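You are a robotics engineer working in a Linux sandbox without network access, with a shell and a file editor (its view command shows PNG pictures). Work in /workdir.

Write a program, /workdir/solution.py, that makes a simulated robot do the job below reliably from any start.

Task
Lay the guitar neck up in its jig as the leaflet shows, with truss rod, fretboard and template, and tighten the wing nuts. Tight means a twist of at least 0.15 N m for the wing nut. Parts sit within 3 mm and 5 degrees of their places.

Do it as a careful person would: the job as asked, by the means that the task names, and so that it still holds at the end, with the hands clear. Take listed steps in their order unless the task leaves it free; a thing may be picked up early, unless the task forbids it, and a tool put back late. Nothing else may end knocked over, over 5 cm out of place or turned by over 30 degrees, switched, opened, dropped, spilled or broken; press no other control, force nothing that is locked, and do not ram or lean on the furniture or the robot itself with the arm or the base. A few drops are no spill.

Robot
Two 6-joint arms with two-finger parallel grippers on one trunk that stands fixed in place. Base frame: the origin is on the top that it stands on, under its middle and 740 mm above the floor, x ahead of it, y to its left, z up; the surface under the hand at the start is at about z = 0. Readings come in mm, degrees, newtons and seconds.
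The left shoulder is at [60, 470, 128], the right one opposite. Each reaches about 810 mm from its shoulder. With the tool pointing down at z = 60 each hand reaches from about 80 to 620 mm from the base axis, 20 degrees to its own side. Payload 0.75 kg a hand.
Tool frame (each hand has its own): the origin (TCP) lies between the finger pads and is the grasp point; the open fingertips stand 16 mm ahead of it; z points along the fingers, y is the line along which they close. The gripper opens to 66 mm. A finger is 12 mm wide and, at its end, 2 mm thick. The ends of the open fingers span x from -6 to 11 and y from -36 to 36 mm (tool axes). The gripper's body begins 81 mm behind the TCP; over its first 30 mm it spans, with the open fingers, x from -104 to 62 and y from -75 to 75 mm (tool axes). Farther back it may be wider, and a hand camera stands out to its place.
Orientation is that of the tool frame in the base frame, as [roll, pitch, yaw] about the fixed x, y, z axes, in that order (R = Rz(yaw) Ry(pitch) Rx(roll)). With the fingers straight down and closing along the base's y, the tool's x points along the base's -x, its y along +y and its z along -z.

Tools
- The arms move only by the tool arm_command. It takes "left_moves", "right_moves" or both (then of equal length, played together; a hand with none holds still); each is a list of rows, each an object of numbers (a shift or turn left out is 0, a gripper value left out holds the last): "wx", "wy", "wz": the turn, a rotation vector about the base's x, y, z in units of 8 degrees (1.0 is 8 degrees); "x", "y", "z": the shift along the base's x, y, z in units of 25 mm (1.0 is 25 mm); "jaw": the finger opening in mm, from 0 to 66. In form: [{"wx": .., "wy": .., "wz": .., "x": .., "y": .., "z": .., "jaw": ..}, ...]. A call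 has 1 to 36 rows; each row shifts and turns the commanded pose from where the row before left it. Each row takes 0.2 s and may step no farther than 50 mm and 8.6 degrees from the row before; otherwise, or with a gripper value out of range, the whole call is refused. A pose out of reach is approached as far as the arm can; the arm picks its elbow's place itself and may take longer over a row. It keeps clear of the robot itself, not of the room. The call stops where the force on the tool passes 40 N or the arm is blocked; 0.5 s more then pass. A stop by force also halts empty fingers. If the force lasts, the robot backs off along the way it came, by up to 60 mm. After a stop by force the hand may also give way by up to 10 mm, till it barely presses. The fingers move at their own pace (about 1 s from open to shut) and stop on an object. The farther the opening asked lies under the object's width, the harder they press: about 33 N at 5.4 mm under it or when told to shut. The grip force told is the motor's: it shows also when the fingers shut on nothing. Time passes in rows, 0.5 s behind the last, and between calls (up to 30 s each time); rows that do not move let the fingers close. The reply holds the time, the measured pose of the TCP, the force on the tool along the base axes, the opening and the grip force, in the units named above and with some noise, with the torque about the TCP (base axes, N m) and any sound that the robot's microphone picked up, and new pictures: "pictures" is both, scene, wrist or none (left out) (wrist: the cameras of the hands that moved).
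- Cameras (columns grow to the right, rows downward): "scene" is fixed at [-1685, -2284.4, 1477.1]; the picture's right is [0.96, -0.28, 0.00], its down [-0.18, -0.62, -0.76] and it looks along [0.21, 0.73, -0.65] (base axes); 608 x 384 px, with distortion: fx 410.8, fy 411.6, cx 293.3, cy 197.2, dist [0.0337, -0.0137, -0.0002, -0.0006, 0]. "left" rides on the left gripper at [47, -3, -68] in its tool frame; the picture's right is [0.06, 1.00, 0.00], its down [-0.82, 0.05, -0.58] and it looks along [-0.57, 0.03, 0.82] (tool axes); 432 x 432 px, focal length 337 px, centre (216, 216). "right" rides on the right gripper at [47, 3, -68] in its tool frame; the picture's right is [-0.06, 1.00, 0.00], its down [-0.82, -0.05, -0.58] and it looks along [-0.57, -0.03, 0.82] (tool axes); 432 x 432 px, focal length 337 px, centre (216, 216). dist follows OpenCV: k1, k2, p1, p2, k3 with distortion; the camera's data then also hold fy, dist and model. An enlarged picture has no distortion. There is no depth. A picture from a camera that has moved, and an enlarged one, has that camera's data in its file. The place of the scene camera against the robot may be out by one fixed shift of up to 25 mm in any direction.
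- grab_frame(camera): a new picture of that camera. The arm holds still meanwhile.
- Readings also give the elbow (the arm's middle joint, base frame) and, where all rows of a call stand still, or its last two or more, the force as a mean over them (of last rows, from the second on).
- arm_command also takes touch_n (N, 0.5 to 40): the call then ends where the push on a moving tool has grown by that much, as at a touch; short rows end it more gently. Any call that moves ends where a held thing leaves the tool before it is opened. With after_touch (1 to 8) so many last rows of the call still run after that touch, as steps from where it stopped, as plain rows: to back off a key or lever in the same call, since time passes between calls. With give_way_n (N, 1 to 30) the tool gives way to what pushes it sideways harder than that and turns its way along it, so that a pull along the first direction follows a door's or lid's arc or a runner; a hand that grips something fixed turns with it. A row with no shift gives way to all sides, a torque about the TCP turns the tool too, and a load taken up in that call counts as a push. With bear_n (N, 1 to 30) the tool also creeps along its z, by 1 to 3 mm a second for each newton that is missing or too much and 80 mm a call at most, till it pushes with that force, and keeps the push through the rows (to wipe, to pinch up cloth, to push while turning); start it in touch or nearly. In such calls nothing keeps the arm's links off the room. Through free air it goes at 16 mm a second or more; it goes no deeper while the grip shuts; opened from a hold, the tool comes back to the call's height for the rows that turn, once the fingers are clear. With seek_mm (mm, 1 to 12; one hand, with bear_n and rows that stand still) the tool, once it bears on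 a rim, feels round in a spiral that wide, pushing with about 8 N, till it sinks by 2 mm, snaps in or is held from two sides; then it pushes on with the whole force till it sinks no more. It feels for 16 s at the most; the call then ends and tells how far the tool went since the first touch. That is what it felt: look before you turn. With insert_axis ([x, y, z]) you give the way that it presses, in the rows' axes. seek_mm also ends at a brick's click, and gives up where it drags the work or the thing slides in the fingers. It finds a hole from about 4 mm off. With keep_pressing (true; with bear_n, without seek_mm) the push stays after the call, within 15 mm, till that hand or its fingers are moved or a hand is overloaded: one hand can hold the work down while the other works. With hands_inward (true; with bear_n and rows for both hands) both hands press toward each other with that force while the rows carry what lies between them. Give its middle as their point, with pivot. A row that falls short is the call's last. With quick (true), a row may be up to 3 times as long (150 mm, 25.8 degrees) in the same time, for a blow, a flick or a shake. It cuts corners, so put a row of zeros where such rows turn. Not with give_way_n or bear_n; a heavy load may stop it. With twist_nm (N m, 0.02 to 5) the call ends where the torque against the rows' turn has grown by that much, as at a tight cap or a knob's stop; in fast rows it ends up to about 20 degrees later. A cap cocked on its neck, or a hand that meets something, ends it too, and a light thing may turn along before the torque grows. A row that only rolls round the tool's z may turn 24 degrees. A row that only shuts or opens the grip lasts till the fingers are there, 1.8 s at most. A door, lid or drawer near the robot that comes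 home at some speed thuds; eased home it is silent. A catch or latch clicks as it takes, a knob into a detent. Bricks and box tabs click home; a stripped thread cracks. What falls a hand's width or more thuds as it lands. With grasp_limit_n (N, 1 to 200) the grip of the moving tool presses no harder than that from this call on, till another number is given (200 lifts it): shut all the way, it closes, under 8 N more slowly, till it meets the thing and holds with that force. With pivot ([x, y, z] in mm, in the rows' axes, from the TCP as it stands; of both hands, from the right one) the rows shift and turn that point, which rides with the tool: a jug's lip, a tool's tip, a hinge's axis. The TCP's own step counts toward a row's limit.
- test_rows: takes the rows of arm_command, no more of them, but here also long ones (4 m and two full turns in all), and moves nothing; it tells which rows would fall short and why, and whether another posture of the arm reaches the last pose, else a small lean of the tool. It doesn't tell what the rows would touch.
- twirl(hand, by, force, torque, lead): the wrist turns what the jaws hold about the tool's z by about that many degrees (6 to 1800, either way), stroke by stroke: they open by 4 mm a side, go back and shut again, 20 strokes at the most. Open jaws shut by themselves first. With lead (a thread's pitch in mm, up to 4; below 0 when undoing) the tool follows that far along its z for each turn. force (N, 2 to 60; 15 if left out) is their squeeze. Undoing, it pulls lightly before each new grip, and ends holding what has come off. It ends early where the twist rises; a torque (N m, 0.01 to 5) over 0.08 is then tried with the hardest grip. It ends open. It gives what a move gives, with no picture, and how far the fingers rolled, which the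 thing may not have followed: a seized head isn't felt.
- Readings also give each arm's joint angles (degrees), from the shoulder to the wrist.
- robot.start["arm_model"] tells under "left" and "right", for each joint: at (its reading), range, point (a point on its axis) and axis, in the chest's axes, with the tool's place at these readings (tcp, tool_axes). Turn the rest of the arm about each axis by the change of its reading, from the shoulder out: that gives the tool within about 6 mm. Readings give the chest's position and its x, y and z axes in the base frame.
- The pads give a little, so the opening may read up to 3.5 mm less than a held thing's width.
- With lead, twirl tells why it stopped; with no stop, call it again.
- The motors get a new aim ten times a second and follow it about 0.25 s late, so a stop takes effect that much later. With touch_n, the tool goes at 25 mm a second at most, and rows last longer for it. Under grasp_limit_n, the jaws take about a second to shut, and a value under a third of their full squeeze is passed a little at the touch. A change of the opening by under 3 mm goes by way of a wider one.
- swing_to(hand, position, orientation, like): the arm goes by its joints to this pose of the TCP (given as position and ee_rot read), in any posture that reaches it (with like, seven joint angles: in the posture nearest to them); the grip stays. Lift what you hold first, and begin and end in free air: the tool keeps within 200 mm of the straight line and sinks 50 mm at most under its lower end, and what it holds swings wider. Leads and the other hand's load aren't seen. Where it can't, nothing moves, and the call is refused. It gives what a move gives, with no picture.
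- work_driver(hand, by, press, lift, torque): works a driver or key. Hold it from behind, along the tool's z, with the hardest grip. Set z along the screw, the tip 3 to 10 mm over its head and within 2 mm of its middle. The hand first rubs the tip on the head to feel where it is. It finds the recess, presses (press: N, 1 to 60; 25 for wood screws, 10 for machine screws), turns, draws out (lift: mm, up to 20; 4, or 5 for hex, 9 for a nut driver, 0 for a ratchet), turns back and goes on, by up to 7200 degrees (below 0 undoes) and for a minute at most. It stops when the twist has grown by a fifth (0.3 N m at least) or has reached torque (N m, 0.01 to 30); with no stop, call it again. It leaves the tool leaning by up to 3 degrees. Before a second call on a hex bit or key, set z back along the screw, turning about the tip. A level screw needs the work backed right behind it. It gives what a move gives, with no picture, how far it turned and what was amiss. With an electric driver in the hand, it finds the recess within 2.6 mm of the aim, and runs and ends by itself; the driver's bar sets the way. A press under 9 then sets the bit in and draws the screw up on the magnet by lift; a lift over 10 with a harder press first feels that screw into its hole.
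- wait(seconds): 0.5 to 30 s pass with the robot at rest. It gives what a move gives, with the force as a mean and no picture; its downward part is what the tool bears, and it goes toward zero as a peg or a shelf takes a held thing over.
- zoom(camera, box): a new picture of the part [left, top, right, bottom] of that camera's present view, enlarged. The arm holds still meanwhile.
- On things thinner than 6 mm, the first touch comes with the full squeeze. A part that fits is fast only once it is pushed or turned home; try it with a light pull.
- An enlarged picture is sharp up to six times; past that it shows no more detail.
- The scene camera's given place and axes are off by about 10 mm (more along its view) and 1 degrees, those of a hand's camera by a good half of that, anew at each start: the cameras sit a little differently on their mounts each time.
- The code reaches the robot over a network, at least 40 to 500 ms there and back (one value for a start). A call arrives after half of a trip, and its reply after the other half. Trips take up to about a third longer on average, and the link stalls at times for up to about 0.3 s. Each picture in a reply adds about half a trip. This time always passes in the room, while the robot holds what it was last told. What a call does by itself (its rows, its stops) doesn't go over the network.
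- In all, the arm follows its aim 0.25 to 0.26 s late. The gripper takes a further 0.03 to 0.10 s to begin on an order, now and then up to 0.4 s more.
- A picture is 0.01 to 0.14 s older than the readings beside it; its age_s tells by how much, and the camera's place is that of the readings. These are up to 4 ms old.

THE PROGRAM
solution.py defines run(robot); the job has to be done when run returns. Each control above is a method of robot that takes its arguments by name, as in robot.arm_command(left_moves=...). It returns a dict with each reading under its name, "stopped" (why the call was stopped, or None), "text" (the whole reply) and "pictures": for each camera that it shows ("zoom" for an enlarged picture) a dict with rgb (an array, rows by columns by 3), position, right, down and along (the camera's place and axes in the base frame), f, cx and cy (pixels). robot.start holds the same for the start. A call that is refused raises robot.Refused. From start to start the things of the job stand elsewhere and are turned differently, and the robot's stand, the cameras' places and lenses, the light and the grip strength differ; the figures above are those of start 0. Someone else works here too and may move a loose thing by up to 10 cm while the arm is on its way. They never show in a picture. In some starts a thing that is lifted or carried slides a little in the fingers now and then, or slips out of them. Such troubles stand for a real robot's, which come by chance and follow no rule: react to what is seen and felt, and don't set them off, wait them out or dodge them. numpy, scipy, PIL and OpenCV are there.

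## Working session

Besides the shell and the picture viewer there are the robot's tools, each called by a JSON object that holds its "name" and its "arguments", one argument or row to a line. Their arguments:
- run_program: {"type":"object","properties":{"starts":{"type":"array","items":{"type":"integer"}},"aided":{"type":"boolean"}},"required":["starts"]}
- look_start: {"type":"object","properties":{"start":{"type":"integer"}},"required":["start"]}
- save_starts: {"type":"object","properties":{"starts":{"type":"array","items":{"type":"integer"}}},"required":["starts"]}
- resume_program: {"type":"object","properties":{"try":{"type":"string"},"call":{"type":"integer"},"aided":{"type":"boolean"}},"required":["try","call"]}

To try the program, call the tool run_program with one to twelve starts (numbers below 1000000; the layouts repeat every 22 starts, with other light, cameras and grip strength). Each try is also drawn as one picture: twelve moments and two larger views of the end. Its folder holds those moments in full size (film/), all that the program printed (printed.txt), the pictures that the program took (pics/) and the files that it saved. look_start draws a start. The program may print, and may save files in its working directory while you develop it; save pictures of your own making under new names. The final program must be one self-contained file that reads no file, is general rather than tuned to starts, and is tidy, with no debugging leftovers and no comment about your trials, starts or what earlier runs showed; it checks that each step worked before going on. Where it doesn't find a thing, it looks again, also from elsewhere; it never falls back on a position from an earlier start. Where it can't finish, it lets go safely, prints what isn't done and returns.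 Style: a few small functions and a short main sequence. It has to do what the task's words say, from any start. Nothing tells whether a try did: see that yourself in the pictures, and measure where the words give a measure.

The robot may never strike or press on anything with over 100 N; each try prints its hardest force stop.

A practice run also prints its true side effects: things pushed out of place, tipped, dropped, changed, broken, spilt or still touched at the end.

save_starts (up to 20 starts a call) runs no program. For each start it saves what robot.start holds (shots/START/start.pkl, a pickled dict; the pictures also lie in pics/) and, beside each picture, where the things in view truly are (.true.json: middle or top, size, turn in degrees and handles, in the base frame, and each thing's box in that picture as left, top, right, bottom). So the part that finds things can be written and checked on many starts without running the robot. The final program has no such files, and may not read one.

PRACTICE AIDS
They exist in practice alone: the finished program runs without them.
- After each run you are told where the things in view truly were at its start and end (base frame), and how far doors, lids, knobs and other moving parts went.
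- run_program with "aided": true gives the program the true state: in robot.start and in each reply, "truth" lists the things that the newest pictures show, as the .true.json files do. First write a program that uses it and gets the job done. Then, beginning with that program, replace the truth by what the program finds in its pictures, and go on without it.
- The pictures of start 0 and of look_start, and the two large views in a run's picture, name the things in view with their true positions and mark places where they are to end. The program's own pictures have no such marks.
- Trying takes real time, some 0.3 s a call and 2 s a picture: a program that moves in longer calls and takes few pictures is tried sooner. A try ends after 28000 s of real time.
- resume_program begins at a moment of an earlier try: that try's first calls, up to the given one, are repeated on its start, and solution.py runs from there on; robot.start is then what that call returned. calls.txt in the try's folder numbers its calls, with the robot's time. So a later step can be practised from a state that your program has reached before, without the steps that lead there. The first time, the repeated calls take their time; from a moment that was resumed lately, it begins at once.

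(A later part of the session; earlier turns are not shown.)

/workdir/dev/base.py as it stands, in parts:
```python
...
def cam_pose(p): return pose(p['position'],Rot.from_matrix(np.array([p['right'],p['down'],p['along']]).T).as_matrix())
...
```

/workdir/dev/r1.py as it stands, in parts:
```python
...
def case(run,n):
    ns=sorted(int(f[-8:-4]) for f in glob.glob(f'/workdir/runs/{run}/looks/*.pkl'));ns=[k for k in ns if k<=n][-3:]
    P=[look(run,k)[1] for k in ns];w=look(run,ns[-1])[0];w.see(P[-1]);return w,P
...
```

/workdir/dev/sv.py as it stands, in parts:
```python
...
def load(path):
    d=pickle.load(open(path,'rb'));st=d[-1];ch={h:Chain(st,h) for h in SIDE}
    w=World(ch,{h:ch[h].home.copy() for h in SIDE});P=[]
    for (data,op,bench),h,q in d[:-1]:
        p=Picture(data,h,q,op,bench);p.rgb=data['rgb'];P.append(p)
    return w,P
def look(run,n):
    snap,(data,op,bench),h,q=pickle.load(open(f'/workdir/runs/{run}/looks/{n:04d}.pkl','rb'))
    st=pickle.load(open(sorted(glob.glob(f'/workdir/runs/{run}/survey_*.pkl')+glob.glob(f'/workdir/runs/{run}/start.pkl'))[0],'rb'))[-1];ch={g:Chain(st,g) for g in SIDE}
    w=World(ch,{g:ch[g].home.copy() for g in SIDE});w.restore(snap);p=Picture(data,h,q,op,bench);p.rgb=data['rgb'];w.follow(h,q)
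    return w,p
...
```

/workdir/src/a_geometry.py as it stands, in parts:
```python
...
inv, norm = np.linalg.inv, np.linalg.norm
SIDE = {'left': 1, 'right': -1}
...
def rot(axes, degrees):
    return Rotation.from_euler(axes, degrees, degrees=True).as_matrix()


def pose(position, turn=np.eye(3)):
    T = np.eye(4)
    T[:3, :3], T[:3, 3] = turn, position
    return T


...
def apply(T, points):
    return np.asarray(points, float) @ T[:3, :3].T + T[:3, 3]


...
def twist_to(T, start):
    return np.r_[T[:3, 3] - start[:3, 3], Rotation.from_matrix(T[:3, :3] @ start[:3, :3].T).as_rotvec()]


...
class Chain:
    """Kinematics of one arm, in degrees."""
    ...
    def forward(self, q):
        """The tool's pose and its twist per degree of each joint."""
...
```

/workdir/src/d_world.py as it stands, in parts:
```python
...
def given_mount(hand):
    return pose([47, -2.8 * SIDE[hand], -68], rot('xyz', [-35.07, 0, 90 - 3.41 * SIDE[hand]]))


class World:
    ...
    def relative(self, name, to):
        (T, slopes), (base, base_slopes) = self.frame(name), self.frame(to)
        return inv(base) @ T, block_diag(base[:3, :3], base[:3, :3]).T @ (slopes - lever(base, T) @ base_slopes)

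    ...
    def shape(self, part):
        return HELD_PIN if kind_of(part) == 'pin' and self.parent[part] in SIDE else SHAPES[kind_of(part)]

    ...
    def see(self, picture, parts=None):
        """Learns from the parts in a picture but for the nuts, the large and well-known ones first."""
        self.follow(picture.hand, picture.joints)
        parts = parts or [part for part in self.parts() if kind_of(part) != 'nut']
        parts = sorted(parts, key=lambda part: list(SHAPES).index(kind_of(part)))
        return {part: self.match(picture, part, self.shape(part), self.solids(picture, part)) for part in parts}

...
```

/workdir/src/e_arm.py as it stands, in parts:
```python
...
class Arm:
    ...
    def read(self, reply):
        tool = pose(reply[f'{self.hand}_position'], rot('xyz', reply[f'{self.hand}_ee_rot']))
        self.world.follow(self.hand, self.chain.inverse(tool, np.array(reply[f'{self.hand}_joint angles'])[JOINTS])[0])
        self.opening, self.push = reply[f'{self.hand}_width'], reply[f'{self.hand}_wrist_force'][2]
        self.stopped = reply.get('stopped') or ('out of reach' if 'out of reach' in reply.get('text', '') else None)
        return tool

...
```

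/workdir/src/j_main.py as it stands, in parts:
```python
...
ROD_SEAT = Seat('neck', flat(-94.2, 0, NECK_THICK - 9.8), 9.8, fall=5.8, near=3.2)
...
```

View /workdir/pics/a.png

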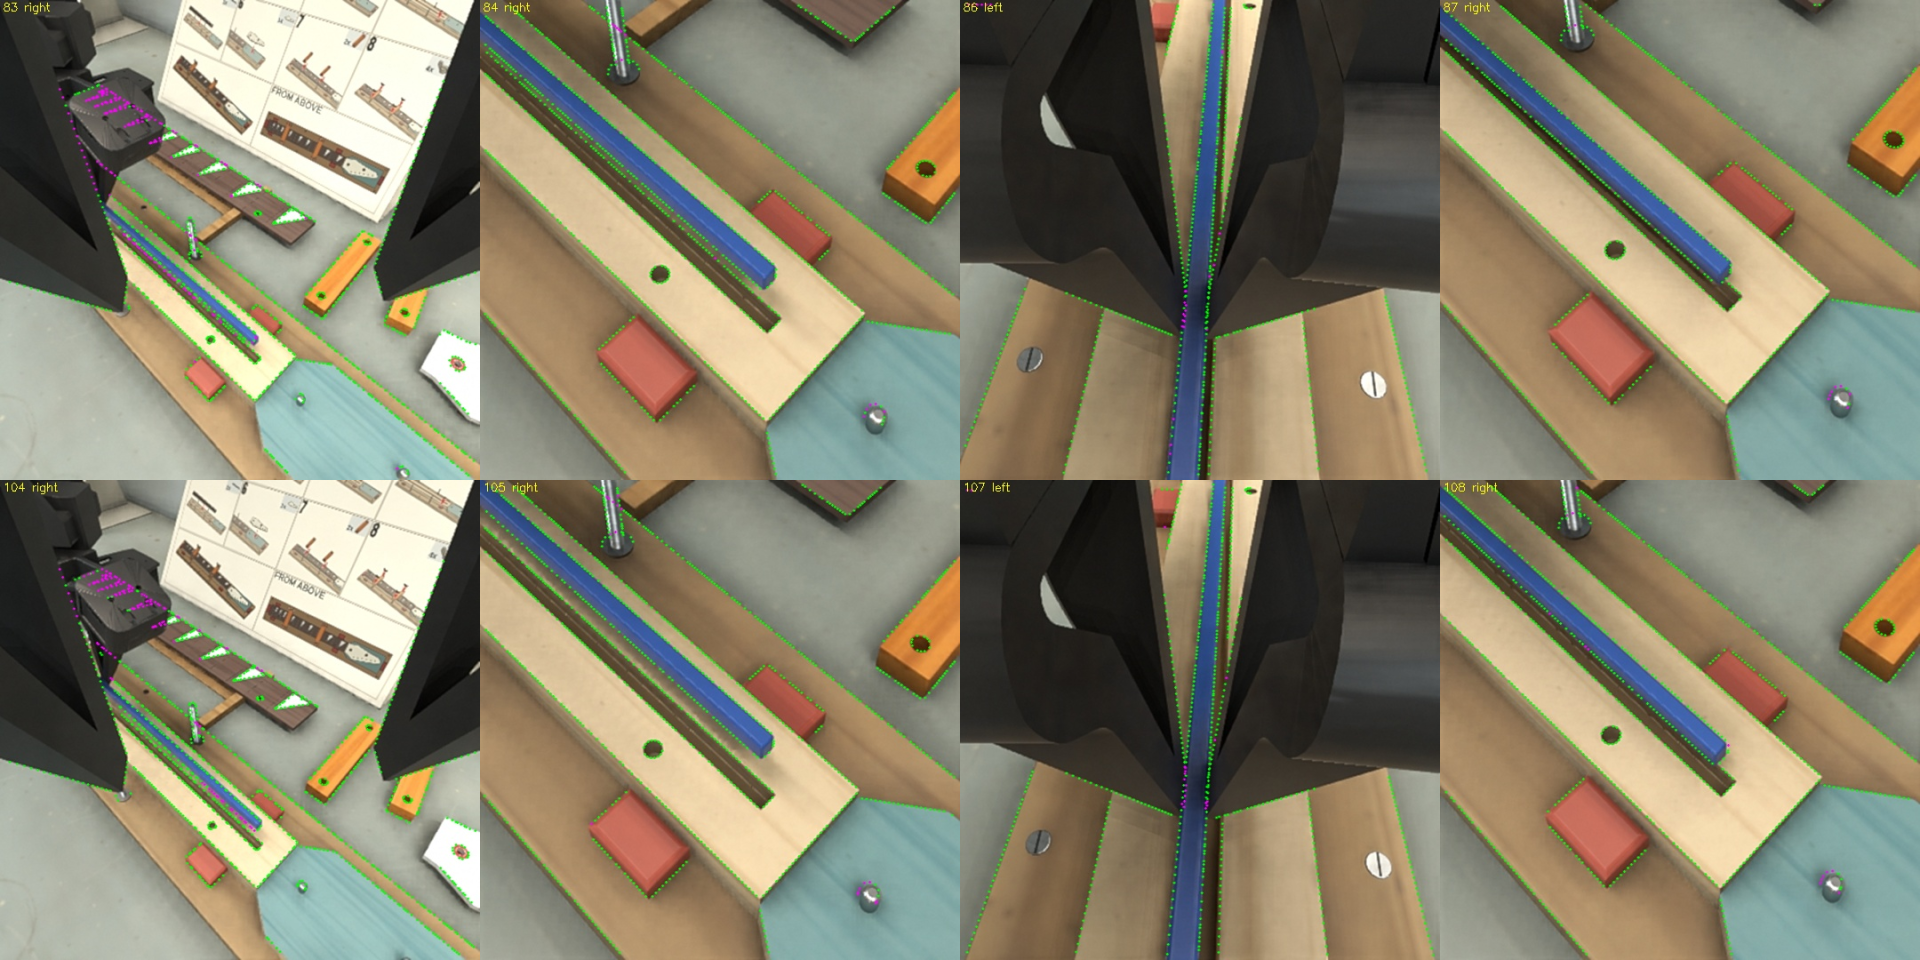

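```bash
cd /workdir; cat dev/sv.py; grep -n "def rod_shape" -A16 src/b_shapes.py; grep -n "def fit" -B1 -A60 src/c_vision.py | sed -n 1,75p; grep -n "def find_edges" -A32 src/c_vision.py
```

```text
exec(open('/workdir/dev/lib.py').read())
def load(path):
    d=pickle.load(open(path,'rb'));st=d[-1];ch={h:Chain(st,h) for h in SIDE}
    w=World(ch,{h:ch[h].home.copy() for h in SIDE});P=[]
    for (data,op,bench),h,q in d[:-1]:
        p=Picture(data,h,q,op,bench);p.rgb=data['rgb'];P.append(p)
    return w,P
def look(run,n):
    snap,(data,op,bench),h,q=pickle.load(open(f'/workdir/runs/{run}/looks/{n:04d}.pkl','rb'))
    st=pickle.load(open(sorted(glob.glob(f'/workdir/runs/{run}/survey_*.pkl')+glob.glob(f'/workdir/runs/{run}/start.pkl'))[0],'rb'))[-1];ch={g:Chain(st,g) for g in SIDE}
    w=World(ch,{g:ch[g].home.copy() for g in SIDE});w.restore(snap);p=Picture(data,h,q,op,bench);p.rgb=data['rgb'];w.follow(h,q)
    return w,p
def crop(w,p,part,mm=22,out=400,at=(0,0,13)):
    c=apply(w.relative(part,(p.hand,'camera'))[0],at);u=p.project(c);r=mm*p.f/c[2];z=out/2/r
    M=np.array([[z,0,out/2-z*(u[0]-.5)-.5],[0,z,out/2-z*(u[1]-.5)-.5]]);im=cv2.warpAffine(p.rgb,M,(out,out),flags=cv2.INTER_CUBIC)
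    for n in w.parts():
        px,nm,sl,col,dk=visible_edges(p,SHAPES[kind_of(n)],w.relative(n,(p.hand,'camera'))[0],w.solids(p,n))
        if not len(px): continue
        m,o,_=find_edges(p,px,nm,col,dk,3);ok=((m>.15)&(abs(o)<1.5)).any(1)
        for v,g in zip(px,ok): cv2.circle(im,tuple(np.int32(((v-u)*z+out/2-.5)*8)),10,(0,255,0) if g else (255,0,255),-1,cv2.LINE_AA,3)
    return np.ascontiguousarray(im[::-1,::-1])
132:def rod_shape():
133-    s = Shape()
134-    s.lump(rectangle(12, 0, 404, 5.6), 0, 8.6, 'blue', skip=[3])
135-    s.outline(rectangle(0, 4.3, 5.6, 8.6), 214, 'blue', depth=-24, skip=[0, 2], frame=rot('xz', [90, 90]))
136-    s.cylinder((-213, 0, 4.5), (-191, 0, 4.5), 4.4, 'brass')
137-    s.outline(circle(0, 4.5, 4.4), -214, 'brass', depth=24, frame=rot('xz', [90, 90]))
138-    s.paint_rims('blue', 60, 2.8, 9)
139-    s.paint([(x, 0, 8.6) for x in (-209, -202, -195)], 'bench', -5)
140-    s.paint([(x, 0, 8.6) for x in (-209, -202, -195, 220, 226)], 'blue', -3)
141-    s.paint([(x, 0, 8.6) for x in (-220, -226, 220, 226)], 'bench', 2)
142-    return s
143-
144-
145-def board_shape():
146-    s = Shape()
147-    corners = [(-232.5, -27), (232.5, -22.5), (232.5, 22.5), (-232.5, 27)]
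148-    s.slab(corners, 0, BOARD_THICK, 'brown')
185-
186:def fit(picture, shape, T, prior, solids):
187-    """Fits a shape expected at T. Gives the information on its twist (matrix and vector) and the share of the edges
188-    that agree, taken in the direction where it is least; None if too little of the shape should show."""
189-    slopes = visible_edges(picture, shape, T, solids)[2]
190-    if len(slopes) < 12:
191-        return None
192-    doubt = np.sqrt(np.percentile((slopes @ prior * slopes).sum(2).max(1), 80))
193-    starts = [(np.zeros(6), np.clip(2.5 * doubt + 2, 4, 44))]
194-    if doubt > 6 and len(shape.spots):
195-        starts = [(np.zeros(6), 12), (rough_fit(picture, shape, T, prior, solids, doubt * 1.5), 12)]
196-    return max((edge_fit(picture, shape, T, prior, solids, *start) for start in starts), key=lambda end: end[0])[1]
197-
198-
199-def sweep(picture, shape, T, prior, turns, solids):
200-    """Tries a small shape in each of these poses against T and at every likely shift across the view. Gives the best
201-    share of its edges that lie on steps of brightness, with that shift in pixels and that pose."""
202-    slopes = picture.slopes(T[None, :3, 3], T[:3, 3])[0]
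203-    doubt = slopes @ prior @ slopes.T + np.eye(2)
204-    span = int(min(3.5 * np.sqrt(doubt.diagonal().max()), 14 * picture.f / T[2, 3]))
205-    shifts = np.dstack(np.meshgrid(*[np.arange(-span, span + 1)] * 2))
206-    light = np.ascontiguousarray(picture.colours[..., 2])
207-    steps = abs(np.dstack([cv2.Sobel(light, -1, 1, 0), cv2.Sobel(light, -1, 0, 1)]) @ np.float32(circle(0, 0, 1)[:8]).T)
208-    steps = cv2.blur(np.clip((steps - 2 * np.roll(steps, 4, -1)) / .3 - .3, 0, 1), (3, 3))
209-    steps, best = np.pad(steps.transpose(2, 0, 1), ((0, 0), (span, span), (span, span))), (0, None, None)
210-    for turn in turns:
211-        pixel, normal = visible_edges(picture, shape, T @ turn, solids)[:2]
212-        directions = np.int32(np.round(np.arctan2(normal[:, 1], normal[:, 0]) * 8 / np.pi)) % 8
213-        score = -(shifts @ inv(doubt) * shifts).sum(2) / 250
214-        for (u, v), direction in zip(np.int32(pixel), directions):
215-            score += steps[direction, v:v + len(score), u:u + len(score)] / max(len(pixel), 50)
216-        if score.max() > best[0]:
217-            best = score.max(), shifts.reshape(-1, 2)[score.argmax()], turn
218-    return best
219-
220-
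221-def mosaic(views, grid, layers):
222-    """For each (height, colour), a map of how well it suits the sharpest picture that far over the grid's points."""
223-    maps, best = {layer: np.zeros(grid.shape[:2], np.float32) for layer in layers}, np.zeros(grid.shape[:2])
224-    for picture, camera in views:
225-        for k, (z, colour) in enumerate(layers):
226-            points = apply(inv(camera), grid + [0, 0, z])
227-            pixels = picture.project(points)
228-            if k == 0:
229-                sharpness = picture.f * (camera[2, 3] - z) / norm(points, axis=-1) ** 3
230-                better = (sharpness > best) & (points[..., 2] > 30) & (picture.likeness(pixels, 0) != 0)
231-                best[better] = sharpness[better]
232-            maps[z, colour][better] = picture.likeness(pixels[better], int(colour), 3)
233-    return maps
234-
235-
236-def search(views, shape, rest, floor, area):
237-    """Where in the area (low x, low y, high x, high y) a shape may lie in that way on a floor, which is a height or
238-    a function that gives it: a list of (score, pose), best first. A full match scores about 1."""
239-    spots, weights = apply(rest, shape.spots[:, :3]), shape.spots[:, 4]
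240-    weights = weights / (np.where(weights > 0, .7, -.3) @ weights)
241-    radius = norm(spots[:, :2], axis=1).max()
242-    cell = np.clip(radius / 30, 1.5, 3.5)
243-    margin = int(radius / cell) + 2
244-    xs, ys = (np.arange(area[k] - margin * cell, area[k + 2] + margin * cell, cell) for k in (0, 1))
245-    grid = np.dstack(np.meshgrid(xs, ys, [0], indexing='ij'))
246-    grid[..., 2] = floor(grid[..., :2]) if callable(floor) else floor
115:def find_edges(picture, pixel, normal, colour, darker, reach):
116-    """Along each normal: how well each step of colour suits the edge, how far out it lies, and whether the part or
117-    its shadow is too dark there to tell."""
118-    steps = np.arange(-reach - 3, reach + 3.01, .5)
119-    grid = pixel[:, None] + normal[:, None] * steps[:, None] - .5
120-    along = (normal[:, ::-1] * [1, -1])[:, None]
121-    seen = sum(cv2.remap(picture.colours, *np.float32(grid + along * k).transpose(2, 0, 1), cv2.INTER_LINEAR,
122-                         borderMode=cv2.BORDER_REPLICATE) for k in (-1, 0, 1)) / 3
123-
124-    def at(values, shift):
125-        return values[:, 6 + shift:len(steps) - 6 + shift]
126-
127-    strange, seen = misfit(seen, colour[:, None], shadow=True), seen[..., :3]
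128-    rgb = np.exp(seen @ np.float32([[2, -1, -1], [-1, -1, 2], [3, 3, 3]]) / 3)
129-    slope = norm(at(rgb, 1) - at(rgb, -1), axis=-1)
130-    before, after = np.roll(slope, 1, 1), np.roll(slope, -1, 1)
131-    contrast = norm((at(seen, 3) - at(seen, -3)) * [2, 2, 1], axis=-1)
132-    darker = darker | (colour == COLOUR['white'])
133-    leaves = np.where(darker[:, None], at(seen, 4)[..., 2] < at(seen, -4)[..., 2] - .08,
134-                      np.clip((at(strange, 4) - at(strange, -4) - 1) / 3, SHINE[colour, None], 1))
135-    merit = ((slope >= before) & (slope > after)) * leaves * np.clip(contrast / .3 - .3, 0, 1)
136-    merit /= 1 + (np.minimum(at(strange, -4), at(strange, -6)) / 12) ** 3
137-    merit[:, [0, -1]] = 0
138-    fraction = (before - after) / 4 / np.minimum(before - 2 * slope + after, -1e-6)
139-    too_dark = (seen[:, :13, 2].mean(1) < -.95) | (seen[:, -10:-7, 2].mean(1) < -.75)
140-    return merit, steps[6:-6] + np.clip(fraction, -.3, .3), too_dark
141-
142-
143-def rough_fit(picture, shape, T, prior, solids, blur):
144-    """The twist, drawn from the prior, that best puts the shape's spots on their colours."""
145-    points = apply(T, shape.spots[:, :3])
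146-    shows = (points[:, 2] > 30) & ~hidden(points, solids + solids_at(shape, T))
147-    shows &= (abs(picture.project(points) - picture.size / 2) < .6 * picture.size).all(1)
```

```bash
cd /workdir; python3 - <<'E'
import cv2,numpy as np
ims=[]
for n,(x,y) in ((84,(765,280)),(87,(285,275)),(105,(765,265)),(108,(280,270))):
    im=cv2.imread(f'runs/032_start68/looks/{n:04d}.jpg'); s=im.shape[0]/480; x=int((x%480)*s); y=int(y*s); h=int(45*s)
    ims.append(cv2.resize(im[y-h:y+h,x-h:x+h],(450,450),interpolation=cv2.INTER_CUBIC))
cv2.imwrite('pics/a.png',np.hstack(ims))
E
```

```text
(no output)
```

View /workdir/pics/a.png

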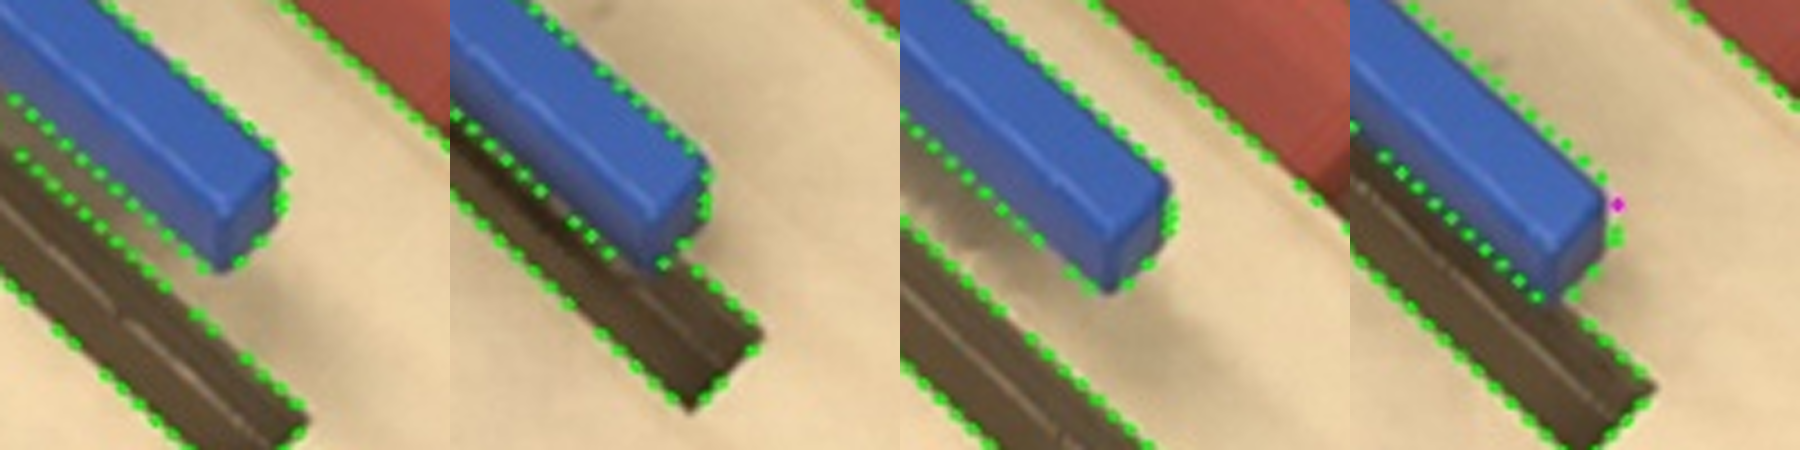

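```bash
cd /workdir; cat dev/lib.py; cat > dev/t1.py <<'E'
exec(open('/workdir/dev/sv.py').read())
run='032_start68'
for n in (77,79,81,84,86,87,102,105,107,108,203,206,208,209,227,228):
    w,p=look(run,n)
    T0=w.relative('rod','neck')[0]
    r=w.see(p); T,S=w.relative('rod','neck')
    e=apply(T,[(214,0,0),(-214,0,0)])-apply(ROD_SEAT.pose,[(214,0,0),(-214,0,0)])
    cam=w.relative((p.hand,'camera'),'neck')[0]
    print(n,p.hand,'before',(T0-ROD_SEAT.pose)[:3,3].round(1),'after',(T-ROD_SEAT.pose)[:3,3].round(1),'sd',np.sqrt(np.diag(S@w.cov@S.T))[:3].round(2),'head',e[0].round(1),'heel',e[1].round(1),'neck',w['neck'][:3,3].round(1),'cam',cam[:3,3].round())
E
OMP_NUM_THREADS=1 python3 dev/t1.py; grep -n "def neck_shape" -A28 src/b_shapes.py
```

```text
import glob,pickle,time,json,sys
for _f in sorted(glob.glob('/workdir/src/[a-y]_*.py')): exec(compile(open(_f).read(),_f,'exec'))
np.set_printoptions(precision=2,suppress=True,linewidth=200)
def save(name,im): cv2.imwrite('/workdir/pics/'+name,np.ascontiguousarray(im[...,::-1]))
def tile(ims,c):
    ims=list(ims)
    while len(ims)%c: ims.append(np.zeros_like(ims[0]))
    return np.vstack([np.hstack(ims[i:i+c]) for i in range(0,len(ims),c)])
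def cam_pose(p): return pose(p['position'],Rotation.from_matrix(np.array([p['right'],p['down'],p['along']]).T).as_matrix())
def old(run):
    log=pickle.load(open(f'/workdir/runs/{run}/log.pkl','rb'));ch={h:Chain(log[0][2],h) for h in SIDE};raw=[]
    for i,(n,k,r) in enumerate(log):
        if 'left_position' in r: last=r
        for c,p in (r.get('pictures') or {}).items():
            h=k.get('camera') if c=='zoom' else c
            if h!='scene': raw.append((p,h,last,c=='zoom',i))
    bench={h:bench_colour([p['rgb'] for p,g,_,z,_ in raw if g==h and not z]) for h in SIDE};P=[]
    for p,h,r,z,i in raw:
        q=ch[h].inverse(cam_pose(p)@inv(given_mount(h)),np.array(r[h+'_joint angles'])[JOINTS])[0]
        pic=Picture(p,h,q,r[h+'_width'],bench[h]);pic.rgb=p['rgb'];pic.zoom=z;pic.i=i;P.append(pic)
    return World(ch,{h:ch[h].home.copy() for h in SIDE}),P
def overlay(w,pic,z=1.,text='',parts=None):
    im=cv2.resize(pic.rgb,None,fx=z,fy=z,interpolation=cv2.INTER_CUBIC)
    for n in (parts or w.parts())+[pic.hand]:
        sh=pic.fingers if n in SIDE else SHAPES[kind_of(n)]
        px,nm,sl,col,dk=visible_edges(pic,sh,w.relative(n,(pic.hand,'camera'))[0],[] if n in SIDE else w.solids(pic,n))
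        if not len(px): continue
        m,o,_=find_edges(pic,px,nm,col,dk,3);ok=((m>.15)&(abs(o)<1.5)).any(1)
        for u,g in zip(px,ok): cv2.circle(im,tuple(np.int32(u*z*8-4)),6,(0,255,0) if g else (255,0,255),-1,cv2.LINE_AA,3)
    im=np.ascontiguousarray(im[::-1,::-1]);cv2.putText(im,text,(3,12),0,.42,(255,255,0),1);return im
def truth(s):
    out={}
    for f in glob.glob(f'/workdir/shots/{s}/pics/*.true.json'):
        d=json.load(open(f))
        for t in (d if isinstance(d,list) else d['things']): out[(t['name'],tuple(t['centre']))]=t
    return out
77 left before [-88.6  92.   19.3] after [-88.4  91.7  20.6] sd [2.12 0.23 1.52] head [-88.5  92.1  14.8] heel [-88.4  91.4  26.5] neck [364.5 -41.   17.9] cam [-221.   90.  124.]
79 left before [-2.7 -0.6 87.6] after [-2.8 -0.4 89.4] sd [2.62 0.3  1.79] head [-2.8  0.1 87.8] heel [-2.8 -0.8 91. ] neck [364.4 -40.9  17.9] cam [-137.   -2.  191.]
81 left before [-4.1  1.5 30.3] after [-3.8  1.2 32. ] sd [3.04 0.21 1.85] head [-3.8  1.8 30.8] heel [-3.8  0.6 33.1] neck [364.1 -40.8  17.8] cam [-138.   -1.  132.]
84 right before [-4.   1.2 32. ] after [-1.1  1.1 30.1] sd [0.53 0.27 0.84] head [-1.1  1.8 30.4] heel [-1.1  0.3 29.8] neck [364.3 -40.9  17.9] cam [199. -98. 311.]
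86 left before [-3.4  1.4 13. ] after [-3.3  1.5 13.2] sd [0.6  0.17 0.77] head [-3.3  2.5 12.3] heel [-3.3  0.5 14. ] neck [364.3 -40.9  17.9] cam [-140.   -2.  116.]
87 right before [-3.3  1.5 13.2] after [-3.3  1.5 13.3] sd [0.46 0.23 0.72] head [-3.3  2.4 12.8] heel [-3.3  0.6 13.8] neck [364.3 -40.9  17.9] cam [199. -98. 312.]
102 left before [-2.1  3.8 31.8] after [-2.   3.4 33.1] sd [1.67 0.21 1.46] head [-2.   3.3 29. ] heel [-1.9  3.5 37.2] neck [364.2 -40.7  17.8] cam [-138.    1.  135.]
105 right before [-2.1  3.4 33.1] after [-1.2  3.4 34.3] sd [0.51 0.27 0.82] head [-1.2  3.4 32.8] heel [-1.2  3.4 35.8] neck [364.3 -40.9  17.9] cam [197. -97. 312.]
107 left before [-2.8  3.4 17.2] after [-2.7  3.4 17.4] sd [0.58 0.17 0.76] head [-2.7  3.1 18.4] heel [-2.7  3.7 16.4] neck [364.3 -40.9  17.8] cam [-141.    0.  117.]
108 right before [-2.7  3.4 17.4] after [-2.4  3.4 16.9] sd [0.46 0.23 0.71] head [-2.4  3.  17.2] heel [-2.4  3.8 16.7] neck [364.4 -40.9  17.8] cam [197. -97. 312.]
203 left before [-3.7 -0.  25. ] after [-3.7 -0.4 27.7] sd [3.5  0.2  1.87] head [-3.7 -0.4 21.9] heel [-3.6 -0.5 33.5] neck [364.  -40.6  17.8] cam [-136.   -2.  127.]
206 right before [-4.1 -0.5 27.5] after [-0.3 -0.7 23.9] sd [0.55 0.27 0.81] head [-0.3 -0.5 24.3] heel [-0.3 -1.  23.5] neck [364.1 -40.7  17.9] cam [ 199. -101.  302.]
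208 left before [-3.   1.7 12.6] after [-2.9  2.  12.3] sd [0.6  0.17 0.75] head [-2.9  1.9 11.9] heel [-2.9  2.1 12.7] neck [364.1 -40.7  17.8] cam [-138.   -1.  116.]
209 right before [-2.9  2.  12.3] after [-2.8  1.9 12. ] sd [0.45 0.23 0.68] head [-2.8  1.8 11.9] heel [-2.8  2.  12.1] neck [364.1 -40.7  17.9] cam [ 199. -101.  302.]
227 left before [-2.   1.7 19. ] after [-1.8  1.5 19.5] sd [0.58 0.17 0.76] head [-1.9  2.1 20.8] heel [-1.8  0.9 18.1] neck [364.1 -40.7  17.8] cam [-139.   -1.  122.]
228 right before [-1.8  1.5 19.4] after [-2.2  1.3 18.3] sd [0.46 0.23 0.69] head [-2.2  1.8 19.4] heel [-2.2  0.8 17.3] neck [364.1 -40.7  17.8] cam [199. -99. 310.]
112:def neck_shape():
113-    s = Shape()
114-    shaft = [(-327.5, -28.9), (142.5, -24.45), (142.5, 24.45), (-327.5, 28.9)]
115-    head = [(142.5, -24.45), (167.4, -42), (327.5, -42), (327.5, 42), (167.4, 42), (142.5, 24.45)]
116-    s.slab(shaft, 0, NECK_THICK, 'maple')
117-    s.slab(head, 0, HEAD_THICK, 'teal', skip=[5])
118-    s.solid(shaft, 0, NECK_THICK)
119-    s.solid(head, 0, HEAD_THICK)
120-    slot = [(-309.2, 5.3), (-282.1, 5.3), (-282.1, 3.65), (123.5, 3.65)]
121-    s.outline([(x, -y) for x, y in slot] + slot[::-1], NECK_THICK, 'maple', HOLE)
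122-    for x, y in PIN_HOLES:
123-        s.outline(circle(x, y, 3.33), NECK_THICK, 'maple', HOLE)
124-    for x, y in PEGS:
125-        s.cylinder((x, y, HEAD_THICK + 1), (x, y, 25), 3, 'steel')
126-        s.outline(circle(x, y, 3, 10), 25, 'steel', depth=-9)
127-    s.paint_rims('maple', 50, 5)
128-    s.paint_rims('teal', 30, 5)
129-    return s
130-
131-
132-def rod_shape():
133-    s = Shape()
134-    s.lump(rectangle(12, 0, 404, 5.6), 0, 8.6, 'blue', skip=[3])
135-    s.outline(rectangle(0, 4.3, 5.6, 8.6), 214, 'blue', depth=-24, skip=[0, 2], frame=rot('xz', [90, 90]))
136-    s.cylinder((-213, 0, 4.5), (-191, 0, 4.5), 4.4, 'brass')
137-    s.outline(circle(0, 4.5, 4.4), -214, 'brass', depth=24, frame=rot('xz', [90, 90]))
138-    s.paint_rims('blue', 60, 2.8, 9)
139-    s.paint([(x, 0, 8.6) for x in (-209, -202, -195)], 'bench', -5)
140-    s.paint([(x, 0, 8.6) for x in (-209, -202, -195, 220, 226)], 'blue', -3)
```

```bash
cd /workdir; cat > dev/t2.py <<'E'
exec(open('/workdir/dev/sv.py').read())
for run in sorted(glob.glob('runs/032_start*')+glob.glob('runs/031_start*')):
    st=pickle.load(open(run+'/start.pkl','rb'))[-1];ch={g:Chain(st,g) for g in SIDE};D={h:[] for h in SIDE}
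    for f in sorted(glob.glob(run+'/looks/*.pkl'))[2::2]:
        snap,raw,h,q=pickle.load(open(f,'rb'))
        d=twist_to(ch[h].forward(q)[0],ch[h].forward(snap[4][h])[0]); D[h].append(np.r_[d[:3],np.degrees(d[3:])])
    print(run[5:],*[f'{h} {np.median(D[h],0)[:3].round(1)} iqr {np.subtract(*np.percentile(D[h],[75,25],0))[:3].round(1)}' for h in SIDE])
E
OMP_NUM_THREADS=1 python3 dev/t2.py
```

```text
031_start45 left [-0.   0.1 -0.3] iqr [0.4 0.3 0.4] right [-0.1 -0.2  0.1] iqr [0.2 0.4 0.2]
031_start46 left [-0.2  0.1 -0.4] iqr [0.3 0.2 0.3] right [ 0.1 -0.2 -0.3] iqr [0.2 0.3 0.4]
031_start47 left [-0.4 -3.   0.5] iqr [1.3 0.9 1.1] right [0.1 0.  0.1] iqr [0.1 0.2 0.3]
031_start48 left [ 0.2  0.  -0.1] iqr [0.2 0.2 0.2] right [ 0.1 -0.  -0.3] iqr [0.2 0.2 0.4]
031_start49 left [ 0.  -0.1 -0.4] iqr [0.3 0.3 0.4] right [ 0.1  0.  -0.3] iqr [0.3 0.3 0.4]
031_start50 left [-0.   0.3 -0.6] iqr [0.3 0.2 0.5] right [-0.   0.1 -0. ] iqr [0.2 0.3 0.4]
031_start51 left [-0.2  0.3 -0.1] iqr [0.2 0.3 0.4] right [-0.1  0.1 -0.3] iqr [0.3 0.3 0.4]
031_start52 left [ 1.   1.5 -0.4] iqr [0.4 0.4 1.1] right [ 0.1  0.1 -0. ] iqr [0.3 0.2 0.2]
031_start53 left [ 0.1 -0.2 -0.2] iqr [0.2 0.2 0.3] right [ 0.2  0.1 -0.1] iqr [0.3 0.2 0.3]
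031_start54 left [-0.1  0.2 -0.1] iqr [0.3 0.2 0.2] right [-0.   0.1  0. ] iqr [0.3 0.3 0.5]
031_start55 left [0.  0.3 0.1] iqr [0.3 0.3 0.3] right [ 0.1 -0.1 -0.2] iqr [0.4 0.4 0.5]
031_start56 left [ 0.3  0.1 -0.1] iqr [0.3 0.3 0.4] right [ 0.1  0.1 -0.2] iqr [0.3 0.3 0.3]
032_start57 left [ 0.1  0.  -0.3] iqr [0.3 0.2 0.3] right [-0.  0.  0.] iqr [0.3 0.4 0.3]
032_start58 left [-0.1 -0.1 -0.2] iqr [0.2 0.2 0.3] right [-0.2 -0.2 -0.1] iqr [0.4 0.3 0.4]
032_start59 left [ 0.1 -0.1  0. ] iqr [0.3 0.3 0.2] right [0.1 0.2 0.1] iqr [0.3 0.3 0.4]
032_start60 left [-0.1  0.1 -0.3] iqr [0.3 0.3 0.3] right [0.1 0.2 0. ] iqr [0.2 0.2 0.2]
032_start61 left [-0.2  0.5 -0.2] iqr [0.3 0.1 0.2] right [ 0.  -0.   0.1] iqr [0.2 0.3 0.3]
032_start62 left [-0.1 -0.   0.2] iqr [0.2 0.2 0.1] right [ 0.2  0.  -0.1] iqr [0.4 0.2 0.2]
032_start63 left [ 0.3  0.1 -0.4] iqr [0.2 0.3 0.3] right [ 0.1 -0.2  0.1] iqr [0.2 0.4 0.3]
032_start64 left [0.1 0.  0. ] iqr [0.2 0.2 0.3] right [ 0.   0.  -0.1] iqr [0.3 0.2 0.2]
032_start65 left [0.1 0.1 0.1] iqr [0.2 0.3 0.3] right [-0.1  0.2  0.1] iqr [0.3 0.2 0.3]
032_start67 left [ 0.  -0.3  0.2] iqr [0.4 0.3 0.4] right [ 0.1  0.1 -0. ] iqr [0.3 0.4 0.4]
032_start68 left [ 2.3  2.3 -0. ] iqr [1.3 0.7 0.8] right [0.  0.  0.1] iqr [0.1 0.2 0.4]
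032_start69 left [0.1 0.2 0. ] iqr [0.3 0.3 0.4] right [ 0.  -0.1  0. ] iqr [0.3 0.4 0.5]
```

```bash
cd /workdir; cat > dev/t3.py <<'E'
exec(open('/workdir/dev/sv.py').read())
for run in ('runs/032_start68','runs/031_start47','runs/031_start52','runs/032_start69','runs/032_start61'):
    st=pickle.load(open(run+'/start.pkl','rb'))[-1];ch={g:Chain(st,g) for g in SIDE}
    for h in SIDE:
        p=st['pictures'][h];tool=pose(st[h+'_position'],rot('xyz',st[h+'_ee_rot']))
        d=twist_to(inv(tool)@cam_pose(p),given_mount(h))
        print(run,h,'start',d[:3],np.degrees(d[3:]),{k:v for k,v in p.items() if k in('age_s','f')},'shift',p['position']-(tool@given_mount(h))[:3,3])
        A=[];B=[]
        for f in sorted(glob.glob(run+'/looks/*.pkl'))[2::2]:
            snap,raw,g,q=pickle.load(open(f,'rb'))
            if g!=h: continue
            tool=ch[h].forward(snap[4][h])[0];C=cam_pose(raw[0]);d=twist_to(inv(tool)@C,given_mount(h))
            A.append(np.r_[d[:3],np.degrees(d[3:])]);B.append(C[:3,3]-(tool@given_mount(h))[:3,3])
        print('   in tool',np.median(A,0),'iqr',np.subtract(*np.percentile(A,[75,25],0)),' in base',np.median(B,0),'iqr',np.subtract(*np.percentile(B,[75,25],0)))
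E
OMP_NUM_THREADS=1 python3 dev/t3.py; sed -n 60,142p src/a_geometry.py
```

```text
runs/032_start68 left start [1.82 0.29 1.72] [ 0.01 -0.02  0.  ] {'f': 336.8, 'age_s': 0.036} shift [-1.84  0.33 -1.69]
   in tool [ 2.92  0.6   1.66  0.01 -0.07 -0.05] iqr [0.48 0.29 0.46 0.06 0.06 0.05]  in base [ 0.41  2.73 -1.78] iqr [1.37 0.76 0.94]
runs/032_start68 right start [ 0.12  0.36 -1.08] [0.02 0.02 0.04] {'f': 336.8, 'age_s': 0.048} shift [-0.11  0.37  1.08]
   in tool [-0.35  0.37 -1.12 -0.   -0.01 -0.  ] iqr [0.28 0.21 0.28 0.01 0.03 0.02]  in base [-0.11  0.37  1.18] iqr [0.1  0.17 0.3 ]
runs/031_start47 left start [-3.13  1.27  5.07] [-0.05 -0.04  0.02] {'f': 336.8, 'age_s': 0.036} shift [ 3.07  1.35 -5.09]
   in tool [-2.09  1.01  4.79 -0.03 -0.04  0.01] iqr [0.59 0.36 0.34 0.05 0.08 0.04]  in base [ 2.61 -1.62 -4.61] iqr [1.33 0.88 1.1 ]
runs/031_start47 right start [ 0.55  0.45 -1.5 ] [-0.01 -0.07  0.06] {'f': 336.8, 'age_s': 0.049} shift [-0.53  0.47  1.5 ]
   in tool [-0.27  0.61 -1.54  0.   -0.   -0.01] iqr [0.1  0.06 0.24 0.01 0.05 0.01]  in base [-0.48  0.47  1.55] iqr [0.1  0.1  0.25]
runs/031_start52 left start [1.11 0.03 1.51] [-0.03 -0.1  -0.05] {'f': 336.8, 'age_s': 0.048} shift [-1.13  0.06 -1.49]
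   in tool [ 1.74  0.76  1.74 -0.05 -0.02 -0.03] iqr [0.62 0.3  0.43 0.05 0.07 0.06]  in base [-0.25  1.44 -1.88] iqr [0.38 0.42 1.08]
runs/031_start52 right start [-0.06  0.33 -1.57] [-0.01 -0.08  0.01] {'f': 336.8, 'age_s': 0.033} shift [0.08 0.35 1.56]
   in tool [-0.43  0.15 -1.54  0.   -0.03 -0.  ] iqr [0.35 0.14 0.14 0.02 0.08 0.03]  in base [0.18 0.42 1.56] iqr [0.32 0.15 0.2 ]
runs/032_start69 left start [0.84 0.6  0.32] [ 0.05 -0.1  -0.  ] {'f': 336.8, 'age_s': 0.031} shift [-0.84  0.61 -0.3 ]
   in tool [ 0.81 -0.31  0.27 -0.03 -0.05 -0.04] iqr [1.31 1.41 0.42 0.07 0.07 0.05]  in base [-0.84  0.85 -0.31] iqr [0.38 0.31 0.36]
runs/032_start69 right start [ 0.65  0.05 -1.49] [ 0.05 -0.12 -0.02] {'f': 336.8, 'age_s': 0.014} shift [-0.63  0.07  1.5 ]
   in tool [ 0.04  0.38 -1.49  0.02 -0.01 -0.01] iqr [0.45 0.47 0.44 0.05 0.11 0.06]  in base [-0.63  0.03  1.5 ] iqr [0.28 0.37 0.51]
runs/032_start61 left start [-0.38 -1.43 -0.04] [-0.05  0.06 -0.04] {'f': 336.8, 'age_s': 0.022} shift [ 0.37 -1.44  0.01]
   in tool [-0.61 -0.07  0.22  0.04  0.02  0.01] iqr [1.27 0.66 0.2  0.12 0.06 0.04]  in base [ 0.28 -1.   -0.18] iqr [0.27 0.19 0.23]
runs/032_start61 right start [-0.32 -0.11 -1.32] [-0.08  0.09  0.02] {'f': 336.8, 'age_s': 0.028} shift [ 0.34 -0.09  1.32]
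   in tool [-0.28 -0.15 -1.34 -0.   -0.01  0.04] iqr [0.44 0.56 0.23 0.1  0.1  0.07]  in base [ 0.43 -0.15  1.42] iqr [0.13 0.3  0.24]
    return np.degrees(np.arctan2(T[1, 0], T[0, 0]))


def tilt_of(T):
    return np.degrees(np.arccos(np.clip(T[2, 2], -1, 1)))


def apply(T, points):
    return np.asarray(points, float) @ T[:3, :3].T + T[:3, 3]


def moved(T, twist):
    """T shifted by twist[:3] and turned about its own origin by the rotation vector twist[3:]."""
    return pose(T[:3, 3] + twist[:3], cv2.Rodrigues(np.array(twist[3:6], float))[0] @ T[:3, :3])


def twist_to(T, start):
    return np.r_[T[:3, 3] - start[:3, 3], Rotation.from_matrix(T[:3, :3] @ start[:3, :3].T).as_rotvec()]


def lever(A, B):
    """Turns a twist about the origin of A into the same twist about the origin of B."""
    L = np.eye(6)
    L[:3, 3:] = np.cross(np.eye(3), B[:3, 3] - A[:3, 3]).T
    return L


def spread(shift, turn):
    """Standard deviations of a twist, from mm and degrees."""
    return np.r_[np.broadcast_to(shift, 3), np.radians(np.broadcast_to(turn, 3))]


DOWN = pose([0, 0, 0], np.diag([-1., 1, -1]))
JOINTS = [0, 1, 3, 4, 5, 6]


class Chain:
    """Kinematics of one arm, in degrees."""

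    def __init__(self, start, hand):
        model, chest = start['arm_model'][hand], np.array(start['chest position'])
        self.home, self.limits, self.points, axes = (np.array(model[key], float)[JOINTS]
                                                     for key in ('at', 'range', 'point', 'axis'))
        self.points += chest
        self.axes = axes / norm(axes, axis=1, keepdims=True)
        self.tool = pose(model['tcp'] + chest, Rotation.from_matrix(np.transpose(model['tool_axes'])).as_matrix())

    def forward(self, q):
        """The tool's pose and its twist per degree of each joint."""
        T, axes, points = np.eye(4), [], []
        for axis, point, angle in zip(self.axes, self.points, np.radians(q - self.home)):
            axes.append(T[:3, :3] @ axis)
            points.append(apply(T, point))
            R = cv2.Rodrigues(axis * angle)[0]
            T = T @ pose(point - R @ point, R)
        T = T @ self.tool
        return T, np.radians(np.hstack([np.cross(axes, T[:3, 3] - points), axes]).T)

    def guess(self, T):
        q = np.r_[self.home[0], 15, 90, 0, 75, 0]
        now, then = (X[:3, 3] - 200 * X[:3, 2] - self.points[0] for X in (self.tool, T))
        q[0] += np.degrees(np.arctan2(np.cross(now, then) @ self.axes[0], now[:2] @ then[:2]))
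        F, J = self.forward(q)
        q[5] = yaw_of(inv(F) @ T) * np.sign(J[3:, 5] @ F[:3, 2])
        return q

    def inverse(self, T, seed=None):
        """Joint angles for a pose, and by how many mm they miss it."""
        q = self.guess(T) if seed is None else np.array(seed, float)
        weights = np.r_[1, 1, 1, 200, 200, 200]
        for _ in range(30):
            F, J = self.forward(q)
            miss, J = twist_to(T, F) * weights, J * weights[:, None]
            if norm(miss) < .01:
                break
            step = np.linalg.solve(J.T @ J + .01 * np.eye(6), J.T @ miss)
            q += step * min(1, 20 / abs(step).max())
            q[:5] = np.clip(q[:5], *self.limits[:5].T)
        if seed is None:
            q[5] = (q[5] + 180) % 360 - 180
        return q, norm(miss)
```

```bash
cd /workdir; cat > dev/t4.py <<'E'
exec(open('/workdir/dev/sv.py').read())
import collections
f=sorted(glob.glob('runs/*/log.pkl'))[-1];log=pickle.load(open(f,'rb'))
for kind in ('grab_frame','zoom'):
    print(kind,[list(r) for n,k,r in log if n==kind][:1])
R=collections.defaultdict(list)
for run in sorted(glob.glob('runs/032_start*')+glob.glob('runs/031_start*')):
    st=pickle.load(open(run+'/start.pkl','rb'))[-1];ch={g:Chain(st,g) for g in SIDE}
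    calls={int(l.split()[0]):l.split()[-1] for l in open(run+'/calls.txt')}
    out=[]
    for h in SIDE:
        A=[];B=[];K=[];W=[]
        for f in sorted(glob.glob(run+'/looks/*.pkl'))[2:]:
            snap,raw,g,q=pickle.load(open(f,'rb'));n=int(f[-8:-4])
            if g!=h or calls[n-1] not in('swing_to','arm_command') or calls[n] not in ('grab_frame','zoom'): continue
            tool=ch[h].forward(snap[4][h])[0];C=cam_pose(raw[0]);M=tool@given_mount(h)
            A.append(np.hstack([np.eye(3),tool[:3,:3]]));B.append(C[:3,3]-M[:3,3]);K.append(calls[n-1]);W.append(np.degrees(norm(twist_to(C,M)[3:])))
        A=np.array(A);B=np.array(B);ok=norm(B-np.median(B,0),axis=1)<7
        for _ in range(3):
            a=A[ok].reshape(-1,6);x=np.linalg.solve(a.T@a+.05*np.eye(6),a.T@B[ok].ravel());res=norm(B-A@x,axis=1);ok=res<1
        out.append(f'{h} base {x[:3].round(1)} tool {x[3:].round(1)}')
        for k,r,w in zip(K,res,W): R[k].append((r,w))
    print(run[5:],*out)
for k,v in R.items(): print(k,len(v),np.percentile(v,[50,75,90,95,99],0).T.round(2))
E
OMP_NUM_THREADS=1 python3 dev/t4.py
```

```text
grab_frame []
zoom []
031_start45 left base [-0.1 -1.3 -1.1] tool [ 0.1 -0.  -0.7] right base [ 0.4 -0.4 -0.3] tool [-0.  -0.1 -1.7]
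031_start46 left base [-0.5  1.2 -1.1] tool [ 0.1  0.  -0.7] right base [-0.6  0.2  0.9] tool [ 0.   0.  -0.6]
numpy/_core/fromnumeric.py:3860: RuntimeWarning: Mean of empty slice.
  return _methods._mean(a, axis=axis, dtype=dtype,
numpy/_core/_methods.py:144: RuntimeWarning: invalid value encountered in scalar divide
  ret = ret.dtype.type(ret / rcount)
Traceback (most recent call last):
  File "/workdir/dev/t4.py", line 18, in <module>
    A=np.array(A);B=np.array(B);ok=norm(B-np.median(B,0),axis=1)<7
                                   ~~~~^^^^^^^^^^^^^^^^^^^^^^^^^
numpy.exceptions.AxisError: axis 1 is out of bounds for array of dimension 1
```

```bash
cd /workdir; sed -i 's/        A=np.array(A);B=np.array(B);ok=/        if len(A)<5: continue\n        A=np.array(A);B=np.array(B);ok=/' dev/t4.py; sed -i "s/^f=sorted(glob.glob('runs\/\*\/log.pkl'))\[-1\];log=pickle.load(open(f,'rb'))/log=[e for f in sorted(glob.glob('runs\/*\/log.pkl')) for e in pickle.load(open(f,'rb'))]/" dev/t4.py; OMP_NUM_THREADS=1 python3 dev/t4.py
```

```text
Traceback (most recent call last):
  File "/workdir/dev/t4.py", line 5, in <module>
    print(kind,[list(r) for n,k,r in log if n==kind][:1])
                            ^^^^^
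ValueError: too many values to unpack (expected 3)
```

```bash
cd /workdir; sed -i "s/\[list(r) for n,k,r in log if n==kind\]\[:1\]/[list(e[2]) for e in log if len(e)==3 and e[0]==kind][:1]/" dev/t4.py; OMP_NUM_THREADS=1 python3 dev/t4.py
```

```text
grab_frame []
zoom [['stopped', 'text', '1.88 times; it has an f, cx and cy of its own', 'truth', 'pictures']]
031_start45 left base [-0.1 -1.3 -1.1] tool [ 0.1 -0.  -0.7] right base [ 0.4 -0.4 -0.3] tool [-0.  -0.1 -1.7]
031_start46 left base [-0.5  1.2 -1.1] tool [ 0.1  0.  -0.7] right base [-0.6  0.2  0.9] tool [ 0.   0.  -0.6]
031_start47 left base [ 0.2  1.1 -1.2] tool [-3.1  0.1  3.7]
031_start48 left base [ 0.9 -0.6 -0.9] tool [ 0.1  0.  -0.7] right base [0.5 0.1 0.5] tool [ 0.1  0.  -0.9]
031_start49 left base [ 0.   1.2 -0.8] tool [ 0.1  0.  -0.4] right base [-0.3  0.4  0.4] tool [ 0.   0.3 -0.9]
031_start50 left base [ 0.7  0.9 -0.6] tool [ 0.1 -0.  -0.3] right base [-0.1  0.5  0.8] tool [ 0.1  0.  -0.6]
031_start51 left base [ 0.1  0.8 -0.7] tool [ 0.1  0.  -0.6] right base [-0.3  0.4  0.7] tool [ 0.1 -0.  -0.3]
031_start52 left base [ 1.1 -0.3 -1.1] tool [ 2.4 -0.   0.5] right base [0.4 0.4 0.4] tool [ 0.   0.1 -1.1]
031_start53 left base [ 0.4  0.8 -1. ] tool [ 0.  -0.  -0.8] right base [-0.2  0.4  0.4] tool [ 0.1  0.  -0.9]
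031_start54 left base [ 0.5 -0.8 -1. ] tool [ 0.1 -0.1 -0.8] right base [0.5 0.  0.8] tool [ 0.  -0.  -0.6]
031_start55 left base [ 0.9 -0.4 -1. ] tool [ 0.   0.  -0.8] right base [0.4 0.3 0.4] tool [ 0.1  0.  -0.7]
031_start56 left base [-0.8 -0.6 -1. ] tool [ 0.1 -0.  -0.8] right base [ 0.1 -0.5  0.3] tool [ 0.   0.  -0.9]
032_start57 left base [-0.4  1.  -0.5] tool [ 0.  -0.  -0.3] right base [-0.5  0.1  1.1] tool [ 0.  -0.  -0.3]
032_start58 left base [ 1.2  0.2 -1. ] tool [ 0.1 -0.  -0.8] right base [0.2 0.5 1. ] tool [ 0.1 -0.  -0.5]
032_start59 left base [ 0.2 -1.1 -1.7] tool [ 0.  -0.1 -1.4] right base [ 0.5 -0.3  0.4] tool [-0.  0. -1.]
032_start60 left base [ 0.5  0.9 -1.2] tool [ 0.1 -0.  -0.9] right base [-0.2  0.5  0.5] tool [ 0.1 -0.  -0.8]
032_start61 left base [ 0.3 -1.1 -0.8] tool [ 0.   0.  -0.6] right base [ 0.4 -0.2  0.8] tool [ 0.   0.1 -0.6]
032_start62 left base [-0.3  0.9 -1. ] tool [ 0.  -0.  -0.8] right base [-0.4  0.1  0.5] tool [ 0.   0.1 -0.8]
032_start63 left base [ 0.7 -1.  -0.8] tool [ 0.1 -0.  -0.4] right base [ 0.6 -0.   0.3] tool [ 0.  -0.  -1.2]
032_start64 left base [ 1.1 -0.2 -1. ] tool [ 0.1  0.  -0.7] right base [0.3 0.4 0.1] tool [ 0.   0.1 -1.4]
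032_start65 left base [-0.8 -0.6 -0.4] tool [ 0.1  0.1 -0.2] right base [-0.  -0.5  0.5] tool [ 0.   0.1 -0.8]
032_start67 left base [ 0.9  0.1 -0.5] tool [ 0.1  0.  -0.3] right base [0.2 0.5 0.8] tool [-0.  -0.1 -0.4]
032_start68 left base [ 0.6  0.4 -1.2] tool [ 2.5 -0.1  0.5] right base [-0.2  0.4  0.1] tool [-0.1 -0.1 -1.4]
032_start69 left base [-0.8  0.8 -0.8] tool [ 0.1 -0.1 -0.6] right base [-0.4 -0.1  0.4] tool [ 0.   0.1 -0.9]
arm_command 1668 [[0.33 0.47 0.71 0.94 1.47]
 [0.1  0.13 0.17 0.2  0.34]]
swing_to 973 [[0.34 0.49 0.66 0.86 1.26]
 [0.11 0.15 0.23 0.32 0.57]]
```

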